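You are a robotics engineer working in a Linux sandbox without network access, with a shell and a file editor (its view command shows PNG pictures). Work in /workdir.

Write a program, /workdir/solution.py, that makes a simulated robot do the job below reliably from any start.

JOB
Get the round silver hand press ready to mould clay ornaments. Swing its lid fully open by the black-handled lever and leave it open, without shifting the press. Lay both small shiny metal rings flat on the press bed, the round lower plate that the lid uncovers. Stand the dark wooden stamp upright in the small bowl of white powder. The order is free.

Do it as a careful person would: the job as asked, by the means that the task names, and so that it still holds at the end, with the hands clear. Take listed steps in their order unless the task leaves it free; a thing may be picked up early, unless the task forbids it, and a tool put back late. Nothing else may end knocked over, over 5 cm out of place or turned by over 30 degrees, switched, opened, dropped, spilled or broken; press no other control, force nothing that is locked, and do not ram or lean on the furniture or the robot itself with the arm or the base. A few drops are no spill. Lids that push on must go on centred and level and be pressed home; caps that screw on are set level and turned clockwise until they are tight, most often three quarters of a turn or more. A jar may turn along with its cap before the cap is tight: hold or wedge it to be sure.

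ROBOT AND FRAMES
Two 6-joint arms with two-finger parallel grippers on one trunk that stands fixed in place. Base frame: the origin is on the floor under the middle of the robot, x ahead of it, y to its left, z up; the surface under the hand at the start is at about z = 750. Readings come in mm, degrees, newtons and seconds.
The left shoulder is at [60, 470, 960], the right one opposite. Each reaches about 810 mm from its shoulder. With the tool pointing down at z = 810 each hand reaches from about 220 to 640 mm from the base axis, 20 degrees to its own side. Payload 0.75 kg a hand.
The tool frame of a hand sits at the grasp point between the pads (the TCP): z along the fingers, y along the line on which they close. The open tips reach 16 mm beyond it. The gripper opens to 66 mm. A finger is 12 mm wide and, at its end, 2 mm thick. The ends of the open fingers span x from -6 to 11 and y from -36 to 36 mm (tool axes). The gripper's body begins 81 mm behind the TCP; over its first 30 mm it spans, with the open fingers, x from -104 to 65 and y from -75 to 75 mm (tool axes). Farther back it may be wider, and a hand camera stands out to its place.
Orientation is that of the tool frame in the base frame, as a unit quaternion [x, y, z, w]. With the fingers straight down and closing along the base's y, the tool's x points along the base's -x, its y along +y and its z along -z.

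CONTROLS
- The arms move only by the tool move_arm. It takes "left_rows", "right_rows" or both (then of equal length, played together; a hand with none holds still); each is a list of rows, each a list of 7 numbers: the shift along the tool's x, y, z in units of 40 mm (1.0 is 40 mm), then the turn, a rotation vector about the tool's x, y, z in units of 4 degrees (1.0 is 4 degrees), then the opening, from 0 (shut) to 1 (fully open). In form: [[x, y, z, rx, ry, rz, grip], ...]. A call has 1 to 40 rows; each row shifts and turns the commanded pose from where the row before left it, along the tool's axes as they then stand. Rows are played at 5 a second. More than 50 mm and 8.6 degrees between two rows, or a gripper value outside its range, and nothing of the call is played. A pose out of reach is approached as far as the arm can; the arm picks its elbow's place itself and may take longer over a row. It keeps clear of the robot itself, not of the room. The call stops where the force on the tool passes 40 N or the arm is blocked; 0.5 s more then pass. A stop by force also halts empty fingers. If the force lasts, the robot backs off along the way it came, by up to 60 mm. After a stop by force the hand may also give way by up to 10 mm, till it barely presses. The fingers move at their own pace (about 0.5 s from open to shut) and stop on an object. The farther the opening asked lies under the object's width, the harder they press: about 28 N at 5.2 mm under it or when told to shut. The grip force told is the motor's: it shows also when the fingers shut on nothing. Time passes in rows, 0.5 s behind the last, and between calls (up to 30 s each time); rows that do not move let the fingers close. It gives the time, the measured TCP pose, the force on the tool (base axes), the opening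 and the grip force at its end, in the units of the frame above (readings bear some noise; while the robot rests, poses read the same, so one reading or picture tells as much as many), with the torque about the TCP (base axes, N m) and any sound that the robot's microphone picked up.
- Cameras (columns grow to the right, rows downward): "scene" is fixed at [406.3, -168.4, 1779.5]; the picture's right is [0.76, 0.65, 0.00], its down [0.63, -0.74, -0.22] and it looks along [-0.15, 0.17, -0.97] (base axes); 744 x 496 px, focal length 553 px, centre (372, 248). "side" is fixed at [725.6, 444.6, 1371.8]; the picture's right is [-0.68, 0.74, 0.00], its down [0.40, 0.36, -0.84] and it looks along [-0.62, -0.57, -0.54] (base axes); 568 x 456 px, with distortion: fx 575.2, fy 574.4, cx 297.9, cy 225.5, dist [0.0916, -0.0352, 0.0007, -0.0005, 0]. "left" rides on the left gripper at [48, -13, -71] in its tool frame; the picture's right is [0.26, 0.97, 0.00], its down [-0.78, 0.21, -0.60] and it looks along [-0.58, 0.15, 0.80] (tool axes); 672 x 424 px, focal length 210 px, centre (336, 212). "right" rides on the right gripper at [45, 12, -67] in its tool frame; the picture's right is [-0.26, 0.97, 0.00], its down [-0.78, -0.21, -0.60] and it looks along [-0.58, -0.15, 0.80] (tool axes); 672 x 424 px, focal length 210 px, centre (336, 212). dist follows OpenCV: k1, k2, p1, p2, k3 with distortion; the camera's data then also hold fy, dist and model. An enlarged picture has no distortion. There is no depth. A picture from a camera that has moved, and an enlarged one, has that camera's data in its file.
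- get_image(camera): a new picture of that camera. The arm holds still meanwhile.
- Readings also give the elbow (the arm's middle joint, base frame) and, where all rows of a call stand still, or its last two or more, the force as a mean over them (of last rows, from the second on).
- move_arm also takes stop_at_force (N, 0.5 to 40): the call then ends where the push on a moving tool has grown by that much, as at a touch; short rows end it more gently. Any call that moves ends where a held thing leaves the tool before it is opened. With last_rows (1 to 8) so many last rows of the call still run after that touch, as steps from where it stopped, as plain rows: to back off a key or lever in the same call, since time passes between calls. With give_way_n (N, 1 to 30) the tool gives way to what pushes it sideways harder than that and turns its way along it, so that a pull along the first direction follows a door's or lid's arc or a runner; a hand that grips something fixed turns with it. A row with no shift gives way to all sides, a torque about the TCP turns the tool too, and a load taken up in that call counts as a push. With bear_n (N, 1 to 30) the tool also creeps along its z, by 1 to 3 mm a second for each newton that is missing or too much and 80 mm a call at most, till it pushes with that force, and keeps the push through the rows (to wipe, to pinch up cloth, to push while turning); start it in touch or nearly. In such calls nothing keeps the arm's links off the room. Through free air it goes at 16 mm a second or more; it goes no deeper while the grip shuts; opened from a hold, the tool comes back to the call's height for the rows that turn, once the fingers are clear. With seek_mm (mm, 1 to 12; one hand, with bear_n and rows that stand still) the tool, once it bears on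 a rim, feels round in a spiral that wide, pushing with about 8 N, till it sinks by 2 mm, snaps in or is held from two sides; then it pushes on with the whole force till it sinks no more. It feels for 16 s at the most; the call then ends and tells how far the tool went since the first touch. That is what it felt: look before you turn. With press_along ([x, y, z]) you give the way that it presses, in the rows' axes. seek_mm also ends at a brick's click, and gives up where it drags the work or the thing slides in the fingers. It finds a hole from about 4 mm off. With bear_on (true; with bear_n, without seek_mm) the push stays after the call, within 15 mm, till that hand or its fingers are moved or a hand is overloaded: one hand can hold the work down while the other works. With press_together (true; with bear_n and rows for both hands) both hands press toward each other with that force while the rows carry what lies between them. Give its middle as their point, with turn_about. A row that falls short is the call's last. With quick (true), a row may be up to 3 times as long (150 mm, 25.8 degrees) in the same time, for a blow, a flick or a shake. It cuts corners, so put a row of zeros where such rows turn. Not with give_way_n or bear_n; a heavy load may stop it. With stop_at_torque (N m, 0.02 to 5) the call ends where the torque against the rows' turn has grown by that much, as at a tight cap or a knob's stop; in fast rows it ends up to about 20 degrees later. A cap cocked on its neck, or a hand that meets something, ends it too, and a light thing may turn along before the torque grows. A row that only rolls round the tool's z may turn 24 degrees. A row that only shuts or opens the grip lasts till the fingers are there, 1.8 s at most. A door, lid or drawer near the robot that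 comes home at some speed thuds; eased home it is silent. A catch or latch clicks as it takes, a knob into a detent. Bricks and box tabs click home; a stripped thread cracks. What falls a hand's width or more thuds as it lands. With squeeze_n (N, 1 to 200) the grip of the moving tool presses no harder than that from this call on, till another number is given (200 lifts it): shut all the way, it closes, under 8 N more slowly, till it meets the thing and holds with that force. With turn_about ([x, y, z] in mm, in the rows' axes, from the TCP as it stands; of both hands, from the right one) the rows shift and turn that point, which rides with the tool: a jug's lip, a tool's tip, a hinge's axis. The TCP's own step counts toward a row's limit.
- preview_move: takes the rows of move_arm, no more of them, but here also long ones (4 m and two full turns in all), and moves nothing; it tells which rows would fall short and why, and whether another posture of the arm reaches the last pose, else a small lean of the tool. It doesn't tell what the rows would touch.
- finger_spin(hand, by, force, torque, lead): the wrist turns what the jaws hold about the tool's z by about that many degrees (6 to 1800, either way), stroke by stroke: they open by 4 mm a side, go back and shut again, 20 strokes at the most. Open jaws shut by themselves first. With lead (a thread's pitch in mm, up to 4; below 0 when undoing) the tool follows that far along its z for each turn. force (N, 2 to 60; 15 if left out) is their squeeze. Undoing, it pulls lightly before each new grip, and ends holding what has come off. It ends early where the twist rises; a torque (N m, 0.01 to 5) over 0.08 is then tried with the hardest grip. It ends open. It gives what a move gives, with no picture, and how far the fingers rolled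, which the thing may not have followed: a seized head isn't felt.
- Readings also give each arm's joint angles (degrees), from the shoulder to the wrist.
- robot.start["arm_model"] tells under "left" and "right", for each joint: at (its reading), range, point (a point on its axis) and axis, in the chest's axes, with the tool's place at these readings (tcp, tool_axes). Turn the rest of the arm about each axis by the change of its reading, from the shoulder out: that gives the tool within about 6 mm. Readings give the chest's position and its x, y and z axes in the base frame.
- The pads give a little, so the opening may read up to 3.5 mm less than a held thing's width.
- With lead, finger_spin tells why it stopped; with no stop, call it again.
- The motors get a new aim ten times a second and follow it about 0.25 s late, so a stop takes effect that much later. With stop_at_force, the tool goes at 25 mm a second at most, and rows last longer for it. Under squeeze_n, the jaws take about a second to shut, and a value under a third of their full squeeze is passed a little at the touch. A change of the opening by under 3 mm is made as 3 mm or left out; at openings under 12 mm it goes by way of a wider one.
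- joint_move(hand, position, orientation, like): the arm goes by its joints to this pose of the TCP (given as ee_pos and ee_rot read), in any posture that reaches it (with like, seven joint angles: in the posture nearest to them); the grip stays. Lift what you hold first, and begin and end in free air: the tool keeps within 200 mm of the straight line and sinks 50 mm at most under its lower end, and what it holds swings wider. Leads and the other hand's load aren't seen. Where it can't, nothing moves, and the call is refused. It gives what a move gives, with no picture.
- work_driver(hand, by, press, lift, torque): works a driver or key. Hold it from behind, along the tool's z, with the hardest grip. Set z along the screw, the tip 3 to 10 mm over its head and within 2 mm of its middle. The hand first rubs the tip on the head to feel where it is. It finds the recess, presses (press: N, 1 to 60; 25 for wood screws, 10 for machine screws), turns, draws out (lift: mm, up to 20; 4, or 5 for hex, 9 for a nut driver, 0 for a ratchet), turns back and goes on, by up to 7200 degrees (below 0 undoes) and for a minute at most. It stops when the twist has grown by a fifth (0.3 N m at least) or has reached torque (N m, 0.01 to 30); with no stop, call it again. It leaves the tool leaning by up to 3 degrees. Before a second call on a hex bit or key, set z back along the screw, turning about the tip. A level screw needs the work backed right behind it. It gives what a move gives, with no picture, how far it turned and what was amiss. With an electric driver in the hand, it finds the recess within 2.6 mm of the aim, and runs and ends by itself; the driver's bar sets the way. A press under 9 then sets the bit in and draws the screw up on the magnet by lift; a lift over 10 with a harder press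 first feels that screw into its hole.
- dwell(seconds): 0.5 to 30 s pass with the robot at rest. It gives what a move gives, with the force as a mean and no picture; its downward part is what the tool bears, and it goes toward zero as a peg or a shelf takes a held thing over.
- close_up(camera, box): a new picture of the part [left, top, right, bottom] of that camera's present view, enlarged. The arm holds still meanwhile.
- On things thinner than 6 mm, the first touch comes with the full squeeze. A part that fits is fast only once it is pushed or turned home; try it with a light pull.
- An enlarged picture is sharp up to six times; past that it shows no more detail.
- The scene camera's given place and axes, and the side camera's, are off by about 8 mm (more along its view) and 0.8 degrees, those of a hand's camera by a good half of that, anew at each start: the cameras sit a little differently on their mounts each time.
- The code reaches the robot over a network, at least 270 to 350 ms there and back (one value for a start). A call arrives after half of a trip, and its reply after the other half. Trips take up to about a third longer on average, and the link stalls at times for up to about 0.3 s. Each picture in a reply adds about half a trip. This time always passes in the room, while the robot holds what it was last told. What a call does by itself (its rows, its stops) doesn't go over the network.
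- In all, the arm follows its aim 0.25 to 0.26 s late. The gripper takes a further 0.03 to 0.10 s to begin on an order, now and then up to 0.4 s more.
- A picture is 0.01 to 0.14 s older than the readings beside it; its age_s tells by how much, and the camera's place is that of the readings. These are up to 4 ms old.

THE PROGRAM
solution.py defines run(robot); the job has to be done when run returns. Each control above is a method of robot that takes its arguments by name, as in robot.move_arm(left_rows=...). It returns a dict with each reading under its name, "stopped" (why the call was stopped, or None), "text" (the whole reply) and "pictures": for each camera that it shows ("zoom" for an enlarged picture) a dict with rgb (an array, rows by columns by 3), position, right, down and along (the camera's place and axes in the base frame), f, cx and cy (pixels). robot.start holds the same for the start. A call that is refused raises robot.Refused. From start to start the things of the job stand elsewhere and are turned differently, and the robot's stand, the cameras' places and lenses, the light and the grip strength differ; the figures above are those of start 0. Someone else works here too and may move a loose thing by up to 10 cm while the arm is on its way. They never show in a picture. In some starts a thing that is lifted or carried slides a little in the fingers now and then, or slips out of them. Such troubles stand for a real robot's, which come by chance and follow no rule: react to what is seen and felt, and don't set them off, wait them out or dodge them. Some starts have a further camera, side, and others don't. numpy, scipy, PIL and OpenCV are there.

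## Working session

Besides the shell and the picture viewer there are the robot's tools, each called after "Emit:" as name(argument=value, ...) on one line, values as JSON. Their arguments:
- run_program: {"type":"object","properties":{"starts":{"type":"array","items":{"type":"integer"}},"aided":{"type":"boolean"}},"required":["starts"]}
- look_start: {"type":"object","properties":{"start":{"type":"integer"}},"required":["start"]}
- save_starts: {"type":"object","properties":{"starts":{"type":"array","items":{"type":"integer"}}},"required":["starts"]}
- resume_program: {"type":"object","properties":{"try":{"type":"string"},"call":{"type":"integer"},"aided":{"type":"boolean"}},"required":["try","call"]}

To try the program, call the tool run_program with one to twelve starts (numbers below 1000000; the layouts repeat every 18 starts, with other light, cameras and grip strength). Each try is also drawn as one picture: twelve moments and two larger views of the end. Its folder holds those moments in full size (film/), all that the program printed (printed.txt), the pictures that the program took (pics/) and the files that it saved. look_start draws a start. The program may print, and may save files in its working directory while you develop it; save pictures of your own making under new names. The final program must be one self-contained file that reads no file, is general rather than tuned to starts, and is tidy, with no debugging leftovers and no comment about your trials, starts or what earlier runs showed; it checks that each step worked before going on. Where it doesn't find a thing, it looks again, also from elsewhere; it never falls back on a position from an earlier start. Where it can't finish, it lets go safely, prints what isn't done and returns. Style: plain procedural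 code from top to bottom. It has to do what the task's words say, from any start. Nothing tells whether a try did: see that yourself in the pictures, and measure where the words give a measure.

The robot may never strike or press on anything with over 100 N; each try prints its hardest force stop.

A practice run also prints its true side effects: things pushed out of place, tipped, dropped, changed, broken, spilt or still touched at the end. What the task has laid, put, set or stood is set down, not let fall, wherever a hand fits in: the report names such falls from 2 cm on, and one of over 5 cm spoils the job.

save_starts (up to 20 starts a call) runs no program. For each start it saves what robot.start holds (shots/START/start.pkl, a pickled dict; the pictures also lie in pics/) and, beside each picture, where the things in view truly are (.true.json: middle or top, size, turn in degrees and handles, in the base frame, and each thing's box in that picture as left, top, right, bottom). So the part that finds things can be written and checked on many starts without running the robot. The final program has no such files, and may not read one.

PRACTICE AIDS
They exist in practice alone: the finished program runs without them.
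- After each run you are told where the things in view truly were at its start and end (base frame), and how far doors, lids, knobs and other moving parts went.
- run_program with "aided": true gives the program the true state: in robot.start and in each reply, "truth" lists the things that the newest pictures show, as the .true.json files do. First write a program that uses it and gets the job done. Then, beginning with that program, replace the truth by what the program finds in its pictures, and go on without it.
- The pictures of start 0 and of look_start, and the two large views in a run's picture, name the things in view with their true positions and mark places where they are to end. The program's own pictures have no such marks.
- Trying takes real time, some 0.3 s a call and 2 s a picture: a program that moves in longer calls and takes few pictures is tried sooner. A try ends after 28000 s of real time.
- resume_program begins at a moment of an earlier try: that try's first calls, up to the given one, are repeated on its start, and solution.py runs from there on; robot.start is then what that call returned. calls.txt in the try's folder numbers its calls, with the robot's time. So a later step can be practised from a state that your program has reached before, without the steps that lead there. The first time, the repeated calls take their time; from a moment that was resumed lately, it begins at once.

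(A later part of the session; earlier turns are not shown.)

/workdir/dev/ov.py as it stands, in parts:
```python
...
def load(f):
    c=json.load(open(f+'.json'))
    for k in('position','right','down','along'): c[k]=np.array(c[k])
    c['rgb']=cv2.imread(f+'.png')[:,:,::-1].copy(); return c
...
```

Emit:
run_program(starts=[1020,1021,1022,1023,1024,1025,1026,1027,1028,1029,1030,1034])

```text
start 1020: the program ran to its end; ended at 485 s after 270 calls; force stops 0; side effects: none; picture: runs/018_start1020/film.png
truly, at the start (base frame, mm): press lid middle [460.0, 28.0, 786.0], turned to -0.0 degrees (shut 0.0, open 105.0); small ring form middle [314.0, 82.0, 762.0], turned -92.0 degrees; press bed top [460.0, 40.0, 771.0], turned 0.0 degrees; middle ring form middle [295.0, -36.0, 762.0], turned -63.0 degrees; flower clay stamp middle [333.0, -186.0, 773.0], turned 105.0 degrees; chalk bowl top [366.0, -291.0, 754.0], turned -102.0 degrees; chalk powder bowl middle [366.0, -291.0, 768.0], turned -102.0 degrees; hand press middle [460.0, 12.0, 771.0], turned 0.0 degrees
truly, at the end (base frame, mm): press lid middle [459.0, 165.0, 887.0], turned to 105.0 degrees (shut 0.0, open 105.0); small ring form middle [423.0, 40.0, 783.0], turned -60.0 degrees; press bed top [461.0, 40.0, 771.0], turned 1.0 degrees; middle ring form middle [486.0, 38.0, 783.0], turned -43.0 degrees; flower clay stamp middle [365.0, -294.0, 786.0], turned 90.0 degrees; chalk bowl top [366.0, -291.0, 754.0], turned -102.0 degrees; chalk powder bowl middle [366.0, -291.0, 768.0], turned -102.0 degrees; wheel head middle [680.0, -475.0, 815.0], turned to 0.0 degrees (shut 0.0, open 360.0)
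truly, parts that move: press lid turns from 0 (shut) to 105 (open) degrees: -0 at the start, -0 to 105 on the way, 105 at the end; wheel head turns from 0 (shut) to 360 (open) degrees: 0 at the start, 0 to 0 on the way, 0 at the end; right table drawer slides from 0 (shut) to 320 (open) mm: 0 at the start, 0 to 0 on the way, 0 at the end; left table drawer slides from 0 (shut) to 320 (open) mm: 0 at the start, 0 to 0 on the way, 0 at the end; socket switch turns from -8 (shut) to 8 (open) degrees: 8 at the start, 8 to 8 on the way, 8 at the end
The press is ready.

start 1021: the program ran to its end; ended at 418 s after 220 calls; force stops 0; side effects: none; picture: runs/018_start1021/film.png
truly, at the start (base frame, mm): press lid middle [410.0, -22.0, 786.0], turned to -0.0 degrees (shut 0.0, open 105.0); small ring form middle [246.0, 53.0, 762.0], turned -156.0 degrees; press bed top [410.0, -10.0, 771.0], turned 0.0 degrees; middle ring form middle [259.0, -188.0, 762.0], turned 58.0 degrees; flower clay stamp middle [271.0, -360.0, 773.0], turned 103.0 degrees; chalk bowl top [407.0, -394.0, 754.0], turned 35.0 degrees; string lights plug middle [300.0, 635.0, 1110.0], turned 0.0 degrees; string lights lead middle [378.0, 635.0, 1170.0]; socket switch middle [300.0, 633.0, 1022.0], turned to 8.0 degrees (shut -8.0, open 8.0); chalk powder bowl middle [407.0, -394.0, 768.0], turned 35.0 degrees
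truly, at the end (base frame, mm): press lid middle [409.0, 115.0, 887.0], turned to 105.0 degrees (shut 0.0, open 105.0); small ring form middle [366.0, -11.0, 783.0], turned 81.0 degrees; press bed top [412.0, -10.0, 771.0], turned 1.0 degrees; middle ring form middle [427.0, -33.0, 783.0], turned 54.0 degrees; flower clay stamp middle [403.0, -392.0, 786.0], turned 129.0 degrees; chalk bowl top [407.0, -394.0, 754.0], turned 35.0 degrees; string lights plug middle [300.0, 635.0, 1110.0], turned 0.0 degrees; socket switch middle [300.0, 633.0, 1022.0], turned to 8.0 degrees (shut -8.0, open 8.0); string lights lead middle [378.0, 635.0, 1170.0]; chalk powder bowl middle [407.0, -394.0, 768.0], turned 35.0 degrees; wheel head middle [630.0, -525.0, 815.0], turned to 0.0 degrees (shut 0.0, open 360.0); banding wheel middle [630.0, -525.0, 773.0], turned -90.0 degrees; small steel bowl middle [618.0, 398.0, 768.0], turned -90.0 degrees
truly, parts that move: press lid turns from 0 (shut) to 105 (open) degrees: -0 at the start, -0 to 105 on the way, 105 at the end; socket switch turns from -8 (shut) to 8 (open) degrees: 8 at the start, 8 to 8 on the way, 8 at the end; wheel head turns from 0 (shut) to 360 (open) degrees: 0 at the start, 0 to 0 on the way, 0 at the end; left table drawer slides from 0 (shut) to 320 (open) mm: 0 at the start, 0 to 0 on the way, 0 at the end; right table drawer slides from 0 (shut) to 320 (open) mm: 0 at the start, 0 to 0 on the way, 0 at the end
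The press is ready.

start 1022: the program ran to its end; ended at 442 s after 236 calls; force stops 0; side effects: none; picture: runs/018_start1022/film.png
truly, at the start (base frame, mm): press lid middle [460.0, 78.0, 786.0], turned to -0.0 degrees (shut 0.0, open 105.0); small ring form middle [323.0, 91.0, 762.0], turned 75.0 degrees; press bed top [460.0, 90.0, 771.0], turned 0.0 degrees; middle ring form middle [300.0, -23.0, 762.0], turned -75.0 degrees; flower clay stamp middle [302.0, -114.0, 773.0], turned 155.0 degrees; chalk bowl top [384.0, -248.0, 754.0], turned -150.0 degrees; hand press middle [460.0, 62.0, 771.0], turned 0.0 degrees; chalk powder bowl middle [384.0, -248.0, 768.0], turned -150.0 degrees
truly, at the end (base frame, mm): press lid middle [460.0, 215.0, 887.0], turned to 105.0 degrees (shut 0.0, open 105.0); small ring form middle [421.0, 89.0, 783.0], turned 109.0 degrees; press bed top [460.0, 90.0, 771.0], turned 0.0 degrees; middle ring form middle [483.0, 89.0, 783.0], turned -54.0 degrees; flower clay stamp middle [378.0, -246.0, 785.0], turned 134.0 degrees; chalk bowl top [384.0, -248.0, 754.0], turned -150.0 degrees; chalk powder bowl middle [384.0, -248.0, 768.0], turned -150.0 degrees; wheel head middle [680.0, -425.0, 815.0], turned to 0.0 degrees (shut 0.0, open 360.0); hand press middle [460.0, 62.0, 771.0], turned 0.0 degrees
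truly, parts that move: press lid turns from 0 (shut) to 105 (open) degrees: -0 at the start, -0 to 105 on the way, 105 at the end; wheel head turns from 0 (shut) to 360 (open) degrees: 0 at the start, 0 to 0 on the way, 0 at the end; right table drawer slides from 0 (shut) to 320 (open) mm: 0 at the start, 0 to 0 on the way, 0 at the end; left table drawer slides from 0 (shut) to 320 (open) mm: 0 at the start, 0 to 0 on the way, 0 at the end; socket switch turns from -8 (shut) to 8 (open) degrees: 8 at the start, 8 to 8 on the way, 8 at the end
The press is ready.

start 1023: the program ran to its end; ended at 503 s after 268 calls; force stops 0; side effects: none; picture: runs/018_start1023/film.png
truly, at the start (base frame, mm): press lid middle [410.0, 28.0, 786.0], turned to -0.0 degrees (shut 0.0, open 105.0); small ring form middle [254.0, -9.0, 762.0], turned 140.0 degrees; press bed top [410.0, 40.0, 771.0], turned 0.0 degrees; middle ring form middle [283.0, -79.0, 762.0], turned -89.0 degrees; flower clay stamp middle [233.0, -192.0, 773.0], turned 17.0 degrees; chalk bowl top [353.0, -255.0, 754.0], turned 107.0 degrees; chalk powder bowl middle [353.0, -255.0, 768.0], turned 107.0 degrees; hand press middle [410.0, 12.0, 771.0], turned 0.0 degrees
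truly, at the end (base frame, mm): press lid middle [410.0, 165.0, 887.0], turned to 105.0 degrees (shut 0.0, open 105.0); small ring form middle [376.0, 5.0, 783.0], turned 71.0 degrees; press bed top [410.0, 40.0, 771.0], turned 0.0 degrees; middle ring form middle [432.0, 39.0, 783.0], turned -41.0 degrees; flower clay stamp middle [352.0, -254.0, 786.0], turned 56.0 degrees; chalk bowl top [353.0, -255.0, 754.0], turned 107.0 degrees; wheel head middle [630.0, -475.0, 815.0], turned to 0.0 degrees (shut 0.0, open 360.0); chalk powder bowl middle [353.0, -255.0, 768.0], turned 107.0 degrees; banding wheel middle [630.0, -475.0, 773.0], turned -90.0 degrees; small steel bowl middle [618.0, 448.0, 768.0], turned -90.0 degrees
truly, parts that move: press lid turns from 0 (shut) to 105 (open) degrees: -0 at the start, -0 to 105 on the way, 105 at the end; wheel head turns from 0 (shut) to 360 (open) degrees: 0 at the start, 0 to 0 on the way, 0 at the end; left table drawer slides from 0 (shut) to 320 (open) mm: 0 at the start, 0 to 0 on the way, 0 at the end; socket switch turns from -8 (shut) to 8 (open) degrees: 8 at the start, 8 to 8 on the way, 8 at the end; right table drawer slides from 0 (shut) to 320 (open) mm: 0 at the start, 0 to 0 on the way, 0 at the end
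large ring: the large ring is no longer where it was
The press is ready.

start 1024: the program ran to its end; ended at 496 s after 256 calls; force stops 0; side effects: none; picture: runs/018_start1024/film.png
truly, at the start (base frame, mm): press lid middle [410.0, -22.0, 786.0], turned to -0.0 degrees (shut 0.0, open 105.0); small ring form middle [244.0, 28.0, 762.0], turned 128.0 degrees; press bed top [410.0, -10.0, 771.0], turned 0.0 degrees; middle ring form middle [259.0, -78.0, 762.0], turned -145.0 degrees; flower clay stamp middle [296.0, -221.0, 773.0], turned -70.0 degrees; chalk bowl top [394.0, -391.0, 754.0], turned 14.0 degrees; hand press middle [410.0, -38.0, 771.0], turned 0.0 degrees; chalk powder bowl middle [394.0, -391.0, 768.0], turned 14.0 degrees
truly, at the end (base frame, mm): press lid middle [409.0, 115.0, 887.0], turned to 105.0 degrees (shut 0.0, open 105.0); small ring form middle [369.0, -12.0, 783.0], turned -10.0 degrees; press bed top [411.0, -10.0, 771.0], turned 1.0 degrees; middle ring form middle [433.0, -14.0, 783.0], turned -146.0 degrees; flower clay stamp middle [394.0, -387.0, 786.0], turned -104.0 degrees; chalk bowl top [394.0, -391.0, 754.0], turned 14.0 degrees; chalk powder bowl middle [394.0, -391.0, 768.0], turned 14.0 degrees; wheel head middle [630.0, -525.0, 815.0], turned to 0.0 degrees (shut 0.0, open 360.0); banding wheel middle [630.0, -525.0, 773.0], turned -90.0 degrees; small steel bowl middle [618.0, 398.0, 768.0], turned -90.0 degrees
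truly, parts that move: press lid turns from 0 (shut) to 105 (open) degrees: -0 at the start, -0 to 105 on the way, 105 at the end; wheel head turns from 0 (shut) to 360 (open) degrees: 0 at the start, 0 to 0 on the way, 0 at the end; left table drawer slides from 0 (shut) to 320 (open) mm: 0 at the start, 0 to 0 on the way, 0 at the end; socket switch turns from -8 (shut) to 8 (open) degrees: 8 at the start, 8 to 8 on the way, 8 at the end
large ring: the large ring is no longer where it was
The press is ready.

start 1025: the program ran to its end; ended at 477 s after 253 calls; force stops 0; side effects: none; picture: runs/018_start1025/film.png
truly, at the start (base frame, mm): press lid middle [460.0, -22.0, 786.0], turned to -0.0 degrees (shut 0.0, open 105.0); small ring form middle [320.0, 89.0, 762.0], turned 0.0 degrees; press bed top [460.0, -10.0, 771.0], turned 0.0 degrees; middle ring form middle [327.0, -260.0, 762.0], turned -129.0 degrees; flower clay stamp middle [351.0, -386.0, 773.0], turned 154.0 degrees; chalk bowl top [441.0, -247.0, 754.0], turned -90.0 degrees; string lights plug middle [350.0, 635.0, 1110.0], turned 0.0 degrees; string lights lead middle [428.0, 635.0, 1170.0]; socket switch middle [350.0, 633.0, 1022.0], turned to 8.0 degrees (shut -8.0, open 8.0); chalk powder bowl middle [441.0, -247.0, 768.0], turned -90.0 degrees; yellow flower bunch middle [809.0, 521.0, 1105.0], turned -90.0 degrees; hand press middle [460.0, -38.0, 771.0], turned 0.0 degrees
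truly, at the end (base frame, mm): press lid middle [460.0, 115.0, 887.0], turned to 105.0 degrees (shut 0.0, open 105.0); small ring form middle [417.0, -12.0, 783.0], turned -38.0 degrees; press bed top [461.0, -10.0, 771.0], turned 0.0 degrees; middle ring form middle [475.0, -34.0, 783.0], turned -81.0 degrees; flower clay stamp middle [437.0, -247.0, 786.0], turned 169.0 degrees; chalk bowl top [441.0, -247.0, 754.0], turned -90.0 degrees; string lights plug middle [350.0, 635.0, 1110.0], turned 0.0 degrees; socket switch middle [350.0, 633.0, 1022.0], turned to 8.0 degrees (shut -8.0, open 8.0); string lights lead middle [428.0, 635.0, 1170.0]; chalk powder bowl middle [441.0, -247.0, 768.0], turned -90.0 degrees; wheel head middle [680.0, -525.0, 815.0], turned to 0.0 degrees (shut 0.0, open 360.0); right table drawer middle [470.0, -510.0, 646.0], slid to 0.0 (shut 0.0, open 320.0)
truly, parts that move: press lid turns from 0 (shut) to 105 (open) degrees: -0 at the start, -0 to 105 on the way, 105 at the end; socket switch turns from -8 (shut) to 8 (open) degrees: 8 at the start, 8 to 8 on the way, 8 at the end; wheel head turns from 0 (shut) to 360 (open) degrees: 0 at the start, 0 to 0 on the way, 0 at the end; right table drawer slides from 0 (shut) to 320 (open) mm: 0 at the start, 0 to 0 on the way, 0 at the end; left table drawer slides from 0 (shut) to 320 (open) mm: 0 at the start, 0 to 0 on the way, 0 at the end
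small ring: the small ring is no longer where it was
The press is ready.

start 1026: the program ran to its end; ended at 466 s after 252 calls; force stops 0; side effects: none; picture: runs/018_start1026/film.png
truly, at the start (base frame, mm): press lid middle [410.0, 28.0, 786.0], turned to -0.0 degrees (shut 0.0, open 105.0); small ring form middle [256.0, 101.0, 762.0], turned -167.0 degrees; press bed top [410.0, 40.0, 771.0], turned 0.0 degrees; middle ring form middle [254.0, -59.0, 762.0], turned -120.0 degrees; flower clay stamp middle [233.0, -192.0, 773.0], turned 11.0 degrees; chalk bowl top [317.0, -297.0, 754.0], turned 106.0 degrees; chalk powder bowl middle [317.0, -297.0, 768.0], turned 106.0 degrees; hand press middle [410.0, 12.0, 771.0], turned 0.0 degrees
truly, at the end (base frame, mm): press lid middle [410.0, 165.0, 887.0], turned to 105.0 degrees (shut 0.0, open 105.0); small ring form middle [371.0, 40.0, 783.0], turned -95.0 degrees; press bed top [410.0, 40.0, 771.0], turned 0.0 degrees; middle ring form middle [434.0, 42.0, 783.0], turned -79.0 degrees; flower clay stamp middle [315.0, -294.0, 785.0], turned 49.0 degrees; chalk bowl top [317.0, -297.0, 754.0], turned 106.0 degrees; string lights plug middle [300.0, 685.0, 1110.0], turned 0.0 degrees; socket switch middle [300.0, 683.0, 1022.0], turned to 8.0 degrees (shut -8.0, open 8.0); chalk powder bowl middle [317.0, -297.0, 768.0], turned 106.0 degrees; wheel head middle [630.0, -475.0, 815.0], turned to 0.0 degrees (shut 0.0, open 360.0); right table drawer middle [420.0, -460.0, 646.0], slid to 0.0 (shut 0.0, open 320.0); banding wheel middle [630.0, -475.0, 773.0], turned -90.0 degrees; small steel bowl middle [618.0, 448.0, 768.0], turned -90.0 degrees
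truly, parts that move: press lid turns from 0 (shut) to 105 (open) degrees: -0 at the start, -0 to 105 on the way, 105 at the end; wheel head turns from 0 (shut) to 360 (open) degrees: 0 at the start, 0 to 0 on the way, 0 at the end; right table drawer slides from 0 (shut) to 320 (open) mm: 0 at the start, 0 to 0 on the way, 0 at the end; left table drawer slides from 0 (shut) to 320 (open) mm: 0 at the start, 0 to 0 on the way, 0 at the end; socket switch turns from -8 (shut) to 8 (open) degrees: 8 at the start, 8 to 8 on the way, 8 at the end
The press is ready.

start 1027: the program ran to its end; ended at 467 s after 258 calls; force stops 0; side effects: none; picture: runs/018_start1027/film.png
truly, at the start (base frame, mm): press lid middle [410.0, 78.0, 786.0], turned to -0.0 degrees (shut 0.0, open 105.0); small ring form middle [230.0, 14.0, 762.0], turned -178.0 degrees; press bed top [410.0, 90.0, 771.0], turned 0.0 degrees; middle ring form middle [244.0, 100.0, 762.0], turned -130.0 degrees; flower clay stamp middle [410.0, -162.0, 773.0], turned 71.0 degrees; chalk bowl top [419.0, -257.0, 754.0], turned 84.0 degrees; hand press middle [410.0, 62.0, 771.0], turned 0.0 degrees; chalk powder bowl middle [419.0, -257.0, 768.0], turned 84.0 degrees
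truly, at the end (base frame, mm): press lid middle [409.0, 215.0, 887.0], turned to 105.0 degrees (shut 0.0, open 105.0); small ring form middle [378.0, 90.0, 783.0], turned -53.0 degrees; press bed top [411.0, 89.0, 771.0], turned 1.0 degrees; middle ring form middle [437.0, 90.0, 783.0], turned -33.0 degrees; flower clay stamp middle [418.0, -256.0, 786.0], turned 41.0 degrees; chalk bowl top [419.0, -257.0, 754.0], turned 84.0 degrees; chalk powder bowl middle [419.0, -257.0, 768.0], turned 84.0 degrees; wheel head middle [630.0, -425.0, 815.0], turned to 0.0 degrees (shut 0.0, open 360.0); banding wheel middle [630.0, -425.0, 773.0], turned -90.0 degrees; hand press middle [411.0, 61.0, 771.0], turned 1.0 degrees
truly, parts that move: press lid turns from 0 (shut) to 105 (open) degrees: -0 at the start, -0 to 105 on the way, 105 at the end; wheel head turns from 0 (shut) to 360 (open) degrees: 0 at the start, 0 to 0 on the way, 0 at the end; right table drawer slides from 0 (shut) to 320 (open) mm: 0 at the start, 0 to 0 on the way, 0 at the end; left table drawer slides from 0 (shut) to 320 (open) mm: 0 at the start, 0 to 0 on the way, 0 at the end; socket switch turns from -8 (shut) to 8 (open) degrees: 8 at the start, 8 to 8 on the way, 8 at the end
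The press is ready.

start 1028: the program ran to its end; ended at 508 s after 269 calls; force stops 0; side effects: none; picture: runs/018_start1028/film.png
truly, at the start (base frame, mm): press lid middle [410.0, 78.0, 786.0], turned to -0.0 degrees (shut 0.0, open 105.0); small ring form middle [242.0, 56.0, 762.0], turned -17.0 degrees; press bed top [410.0, 90.0, 771.0], turned 0.0 degrees; middle ring form middle [252.0, -26.0, 762.0], turned -104.0 degrees; flower clay stamp middle [323.0, -180.0, 773.0], turned -33.0 degrees; chalk bowl top [316.0, -291.0, 754.0], turned 47.0 degrees; chalk powder bowl middle [316.0, -291.0, 768.0], turned 47.0 degrees; hand press middle [410.0, 62.0, 771.0], turned 0.0 degrees
truly, at the end (base frame, mm): press lid middle [410.0, 215.0, 887.0], turned to 105.0 degrees (shut 0.0, open 105.0); small ring form middle [368.0, 94.0, 783.0], turned 105.0 degrees; press bed top [410.0, 90.0, 771.0], turned 0.0 degrees; middle ring form middle [433.0, 92.0, 783.0], turned -20.0 degrees; flower clay stamp middle [311.0, -294.0, 786.0], turned -32.0 degrees; chalk bowl top [316.0, -291.0, 754.0], turned 47.0 degrees; chalk powder bowl middle [316.0, -291.0, 768.0], turned 47.0 degrees; wheel head middle [630.0, -425.0, 815.0], turned to 0.0 degrees (shut 0.0, open 360.0); banding wheel middle [630.0, -425.0, 773.0], turned -90.0 degrees; right table drawer middle [420.0, -410.0, 646.0], slid to 0.0 (shut 0.0, open 320.0); hand press middle [411.0, 62.0, 771.0], turned 0.0 degrees; left table drawer middle [420.0, 290.0, 646.0], slid to 0.0 (shut 0.0, open 320.0)
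truly, parts that move: press lid turns from 0 (shut) to 105 (open) degrees: -0 at the start, -0 to 105 on the way, 105 at the end; wheel head turns from 0 (shut) to 360 (open) degrees: 0 at the start, 0 to 0 on the way, 0 at the end; right table drawer slides from 0 (shut) to 320 (open) mm: 0 at the start, 0 to 0 on the way, 0 at the end; left table drawer slides from 0 (shut) to 320 (open) mm: 0 at the start, 0 to 0 on the way, 0 at the end; socket switch turns from -8 (shut) to 8 (open) degrees: 8 at the start, 8 to 8 on the way, 8 at the end
stamp: the stamp is no longer where it was
The press is ready.

start 1029: the program ran to its end; ended at 423 s after 228 calls; force stops 0; side effects: none; picture: runs/018_start1029/film.png
truly, at the start (base frame, mm): press lid middle [460.0, -22.0, 786.0], turned to -0.0 degrees (shut 0.0, open 105.0); small ring form middle [305.0, 2.0, 762.0], turned -110.0 degrees; press bed top [460.0, -10.0, 771.0], turned 0.0 degrees; middle ring form middle [318.0, -125.0, 762.0], turned -6.0 degrees; flower clay stamp middle [289.0, -231.0, 773.0], turned 66.0 degrees; chalk bowl top [395.0, -379.0, 754.0], turned 74.0 degrees; string lights plug middle [350.0, 635.0, 1110.0], turned 0.0 degrees; string lights lead middle [428.0, 635.0, 1170.0]; socket switch middle [350.0, 633.0, 1022.0], turned to 8.0 degrees (shut -8.0, open 8.0); chalk powder bowl middle [395.0, -379.0, 768.0], turned 74.0 degrees
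truly, at the end (base frame, mm): press lid middle [459.0, 115.0, 887.0], turned to 105.0 degrees (shut 0.0, open 105.0); small ring form middle [422.0, -11.0, 783.0], turned -145.0 degrees; press bed top [461.0, -10.0, 771.0], turned 1.0 degrees; middle ring form middle [485.0, -12.0, 783.0], turned 29.0 degrees; flower clay stamp middle [393.0, -376.0, 786.0], turned 35.0 degrees; chalk bowl top [395.0, -379.0, 754.0], turned 74.0 degrees; string lights plug middle [350.0, 635.0, 1110.0], turned 0.0 degrees; socket switch middle [350.0, 633.0, 1022.0], turned to 8.0 degrees (shut -8.0, open 8.0); chalk powder bowl middle [395.0, -379.0, 768.0], turned 74.0 degrees; wheel head middle [680.0, -525.0, 815.0], turned to 0.0 degrees (shut 0.0, open 360.0); right table drawer middle [470.0, -510.0, 646.0], slid to 0.0 (shut 0.0, open 320.0)
truly, parts that move: press lid turns from 0 (shut) to 105 (open) degrees: -0 at the start, -0 to 105 on the way, 105 at the end; socket switch turns from -8 (shut) to 8 (open) degrees: 8 at the start, 8 to 8 on the way, 8 at the end; wheel head turns from 0 (shut) to 360 (open) degrees: 0 at the start, 0 to 0 on the way, 0 at the end; right table drawer slides from 0 (shut) to 320 (open) mm: 0 at the start, 0 to 0 on the way, 0 at the end; left table drawer slides from 0 (shut) to 320 (open) mm: 0 at the start, 0 to 0 on the way, 0 at the end
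The press is ready.

start 1030: the program ran to its end; ended at 490 s after 258 calls; force stops 0; side effects: none; picture: runs/018_start1030/film.png
truly, at the start (base frame, mm): press lid middle [410.0, 28.0, 786.0], turned to -0.0 degrees (shut 0.0, open 105.0); small ring form middle [264.0, 23.0, 762.0], turned 50.0 degrees; press bed top [410.0, 40.0, 771.0], turned 0.0 degrees; middle ring form middle [254.0, -95.0, 762.0], turned -19.0 degrees; flower clay stamp middle [406.0, -209.0, 773.0], turned 111.0 degrees; chalk bowl top [381.0, -382.0, 754.0], turned 163.0 degrees; hand press middle [410.0, 12.0, 771.0], turned 0.0 degrees; chalk powder bowl middle [381.0, -382.0, 768.0], turned 163.0 degrees
truly, at the end (base frame, mm): press lid middle [410.0, 165.0, 887.0], turned to 105.0 degrees (shut 0.0, open 105.0); small ring form middle [383.0, 65.0, 783.0], turned 38.0 degrees; press bed top [410.0, 40.0, 771.0], turned 0.0 degrees; middle ring form middle [424.0, 18.0, 783.0], turned -60.0 degrees; flower clay stamp middle [376.0, -382.0, 786.0], turned 90.0 degrees; chalk bowl top [381.0, -382.0, 754.0], turned 163.0 degrees; chalk powder bowl middle [381.0, -382.0, 768.0], turned 163.0 degrees; wheel head middle [630.0, -475.0, 815.0], turned to 0.0 degrees (shut 0.0, open 360.0); banding wheel middle [630.0, -475.0, 773.0], turned -90.0 degrees
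truly, parts that move: press lid turns from 0 (shut) to 105 (open) degrees: -0 at the start, -0 to 105 on the way, 105 at the end; wheel head turns from 0 (shut) to 360 (open) degrees: 0 at the start, 0 to 0 on the way, 0 at the end; left table drawer slides from 0 (shut) to 320 (open) mm: 0 at the start, 0 to 0 on the way, 0 at the end; right table drawer slides from 0 (shut) to 320 (open) mm: 0 at the start, 0 to 0 on the way, 0 at the end; socket switch turns from -8 (shut) to 8 (open) degrees: 8 at the start, 8 to 8 on the way, 8 at the end
large ring: the large ring is no longer where it was
The press is ready.

start 1034: the program ran to its end; ended at 445 s after 246 calls; force stops 0; side effects: none; picture: runs/018_start1034/film.png
truly, at the start (base frame, mm): press lid middle [410.0, 78.0, 786.0], turned to -0.0 degrees (shut 0.0, open 105.0); small ring form middle [256.0, 145.0, 762.0], turned 150.0 degrees; press bed top [410.0, 90.0, 771.0], turned 0.0 degrees; middle ring form middle [276.0, -62.0, 762.0], turned -92.0 degrees; flower clay stamp middle [282.0, -199.0, 773.0], turned -30.0 degrees; chalk bowl top [416.0, -300.0, 754.0], turned -91.0 degrees; hand press middle [410.0, 62.0, 771.0], turned 0.0 degrees; chalk powder bowl middle [416.0, -300.0, 768.0], turned -91.0 degrees
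truly, at the end (base frame, mm): press lid middle [409.0, 215.0, 887.0], turned to 105.0 degrees (shut 0.0, open 105.0); small ring form middle [376.0, 90.0, 783.0], turned 164.0 degrees; press bed top [411.0, 90.0, 771.0], turned 0.0 degrees; middle ring form middle [436.0, 90.0, 783.0], turned -69.0 degrees; flower clay stamp middle [413.0, -299.0, 786.0], turned -55.0 degrees; chalk bowl top [416.0, -300.0, 754.0], turned -91.0 degrees; string lights plug middle [300.0, 735.0, 1110.0], turned 0.0 degrees; socket switch middle [300.0, 733.0, 1022.0], turned to 8.0 degrees (shut -8.0, open 8.0); chalk powder bowl middle [416.0, -300.0, 768.0], turned -91.0 degrees; string lights lead middle [378.0, 735.0, 1170.0]; wheel head middle [630.0, -425.0, 815.0], turned to 0.0 degrees (shut 0.0, open 360.0); banding wheel middle [630.0, -425.0, 773.0], turned -90.0 degrees; hand press middle [411.0, 62.0, 771.0], turned 0.0 degrees
truly, parts that move: press lid turns from 0 (shut) to 105 (open) degrees: -0 at the start, -0 to 105 on the way, 105 at the end; wheel head turns from 0 (shut) to 360 (open) degrees: 0 at the start, 0 to 0 on the way, 0 at the end; left table drawer slides from 0 (shut) to 320 (open) mm: 0 at the start, 0 to 0 on the way, 0 at the end; socket switch turns from -8 (shut) to 8 (open) degrees: 8 at the start, 8 to 8 on the way, 8 at the end; right table drawer slides from 0 (shut) to 320 (open) mm: 0 at the start, 0 to 0 on the way, 0 at the end
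The press is ready.
```

View /workdir/runs/018_start1023/film.png

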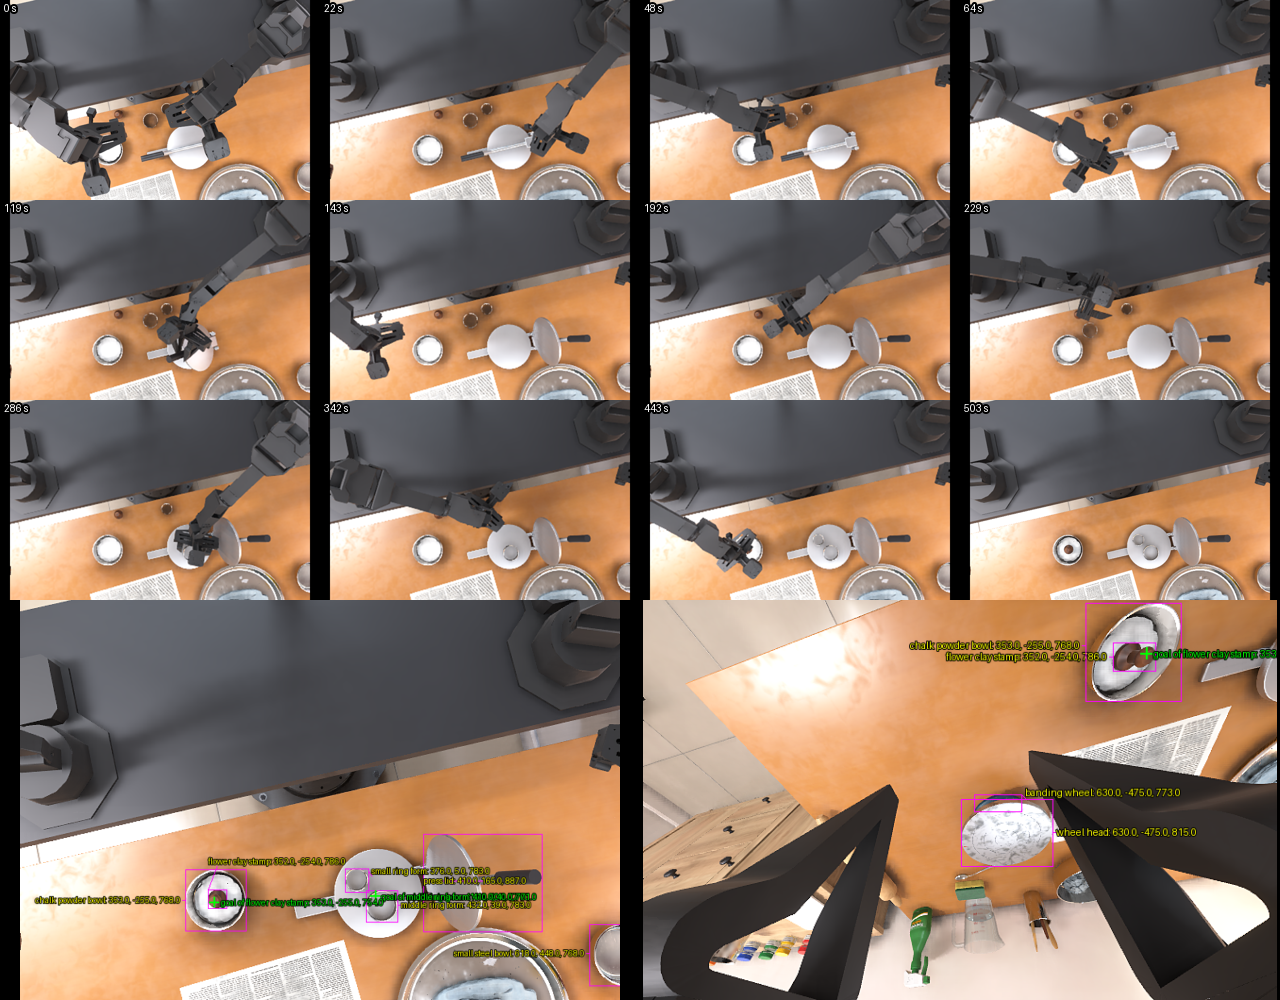

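```bash
cd /workdir && cat > dev/ends.py <<'EOF'
import glob,json,numpy as np,cv2
from PIL import Image, ImageDraw
E={1020:((461,40),(366,-291)),1021:((412,-10),(407,-394)),1022:((460,90),(384,-248)),1023:((410,40),(353,-255)),1024:((411,-10),(394,-391)),1025:((461,-10),(441,-247)),
1026:((410,40),(317,-297)),1027:((411,89),(419,-257)),1028:((410,90),(316,-291)),1029:((461,-10),(395,-379)),1030:((410,40),(381,-382)),1034:((411,90),(416,-300))}
W=Image.new('RGB',(6*250,4*250))
def virt(f,P,half):
    j=json.load(open(f)); p=np.array(j['position']); C=np.array([j['right'],j['down'],j['along']]).T
    z=P-p; d=np.linalg.norm(z); z/=d; x=np.cross(z,[0,0,1.]); x/=np.linalg.norm(x); y=np.cross(z,x)
    F=125*d/half; K=np.array([[j['f'],0,j['cx']],[0,j['f'],j['cy']],[0,0,1]]); Kv=np.array([[F,0,125],[0,F,125],[0,0,1]])
    H=K@C.T@np.c_[x,y,z]@np.linalg.inv(Kv)
    return Image.fromarray(cv2.warpPerspective(np.array(Image.open(f[:-4]+'png').convert('RGB')),H,(250,250),flags=cv2.INTER_CUBIC|cv2.WARP_INVERSE_MAP))
for k,(s,(b,w)) in enumerate(E.items()):
    fs=sorted(glob.glob(f'runs/018_start{s}/pics/*_right.json'))[-6:]
    for m,(P,half,f) in enumerate(((np.r_[b,780.],110,fs[4]),(np.r_[w,785.],70,fs[0]))):
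        im=virt(f,P,half); ImageDraw.Draw(im).text((4,4),str(s),fill=(0,0,255)); W.paste(im,((k%3*2+m)*250,k//3*250))
W.save('dev/ends_018.png')
EOF
python dev/ends.py
```

```text
(no output)
```

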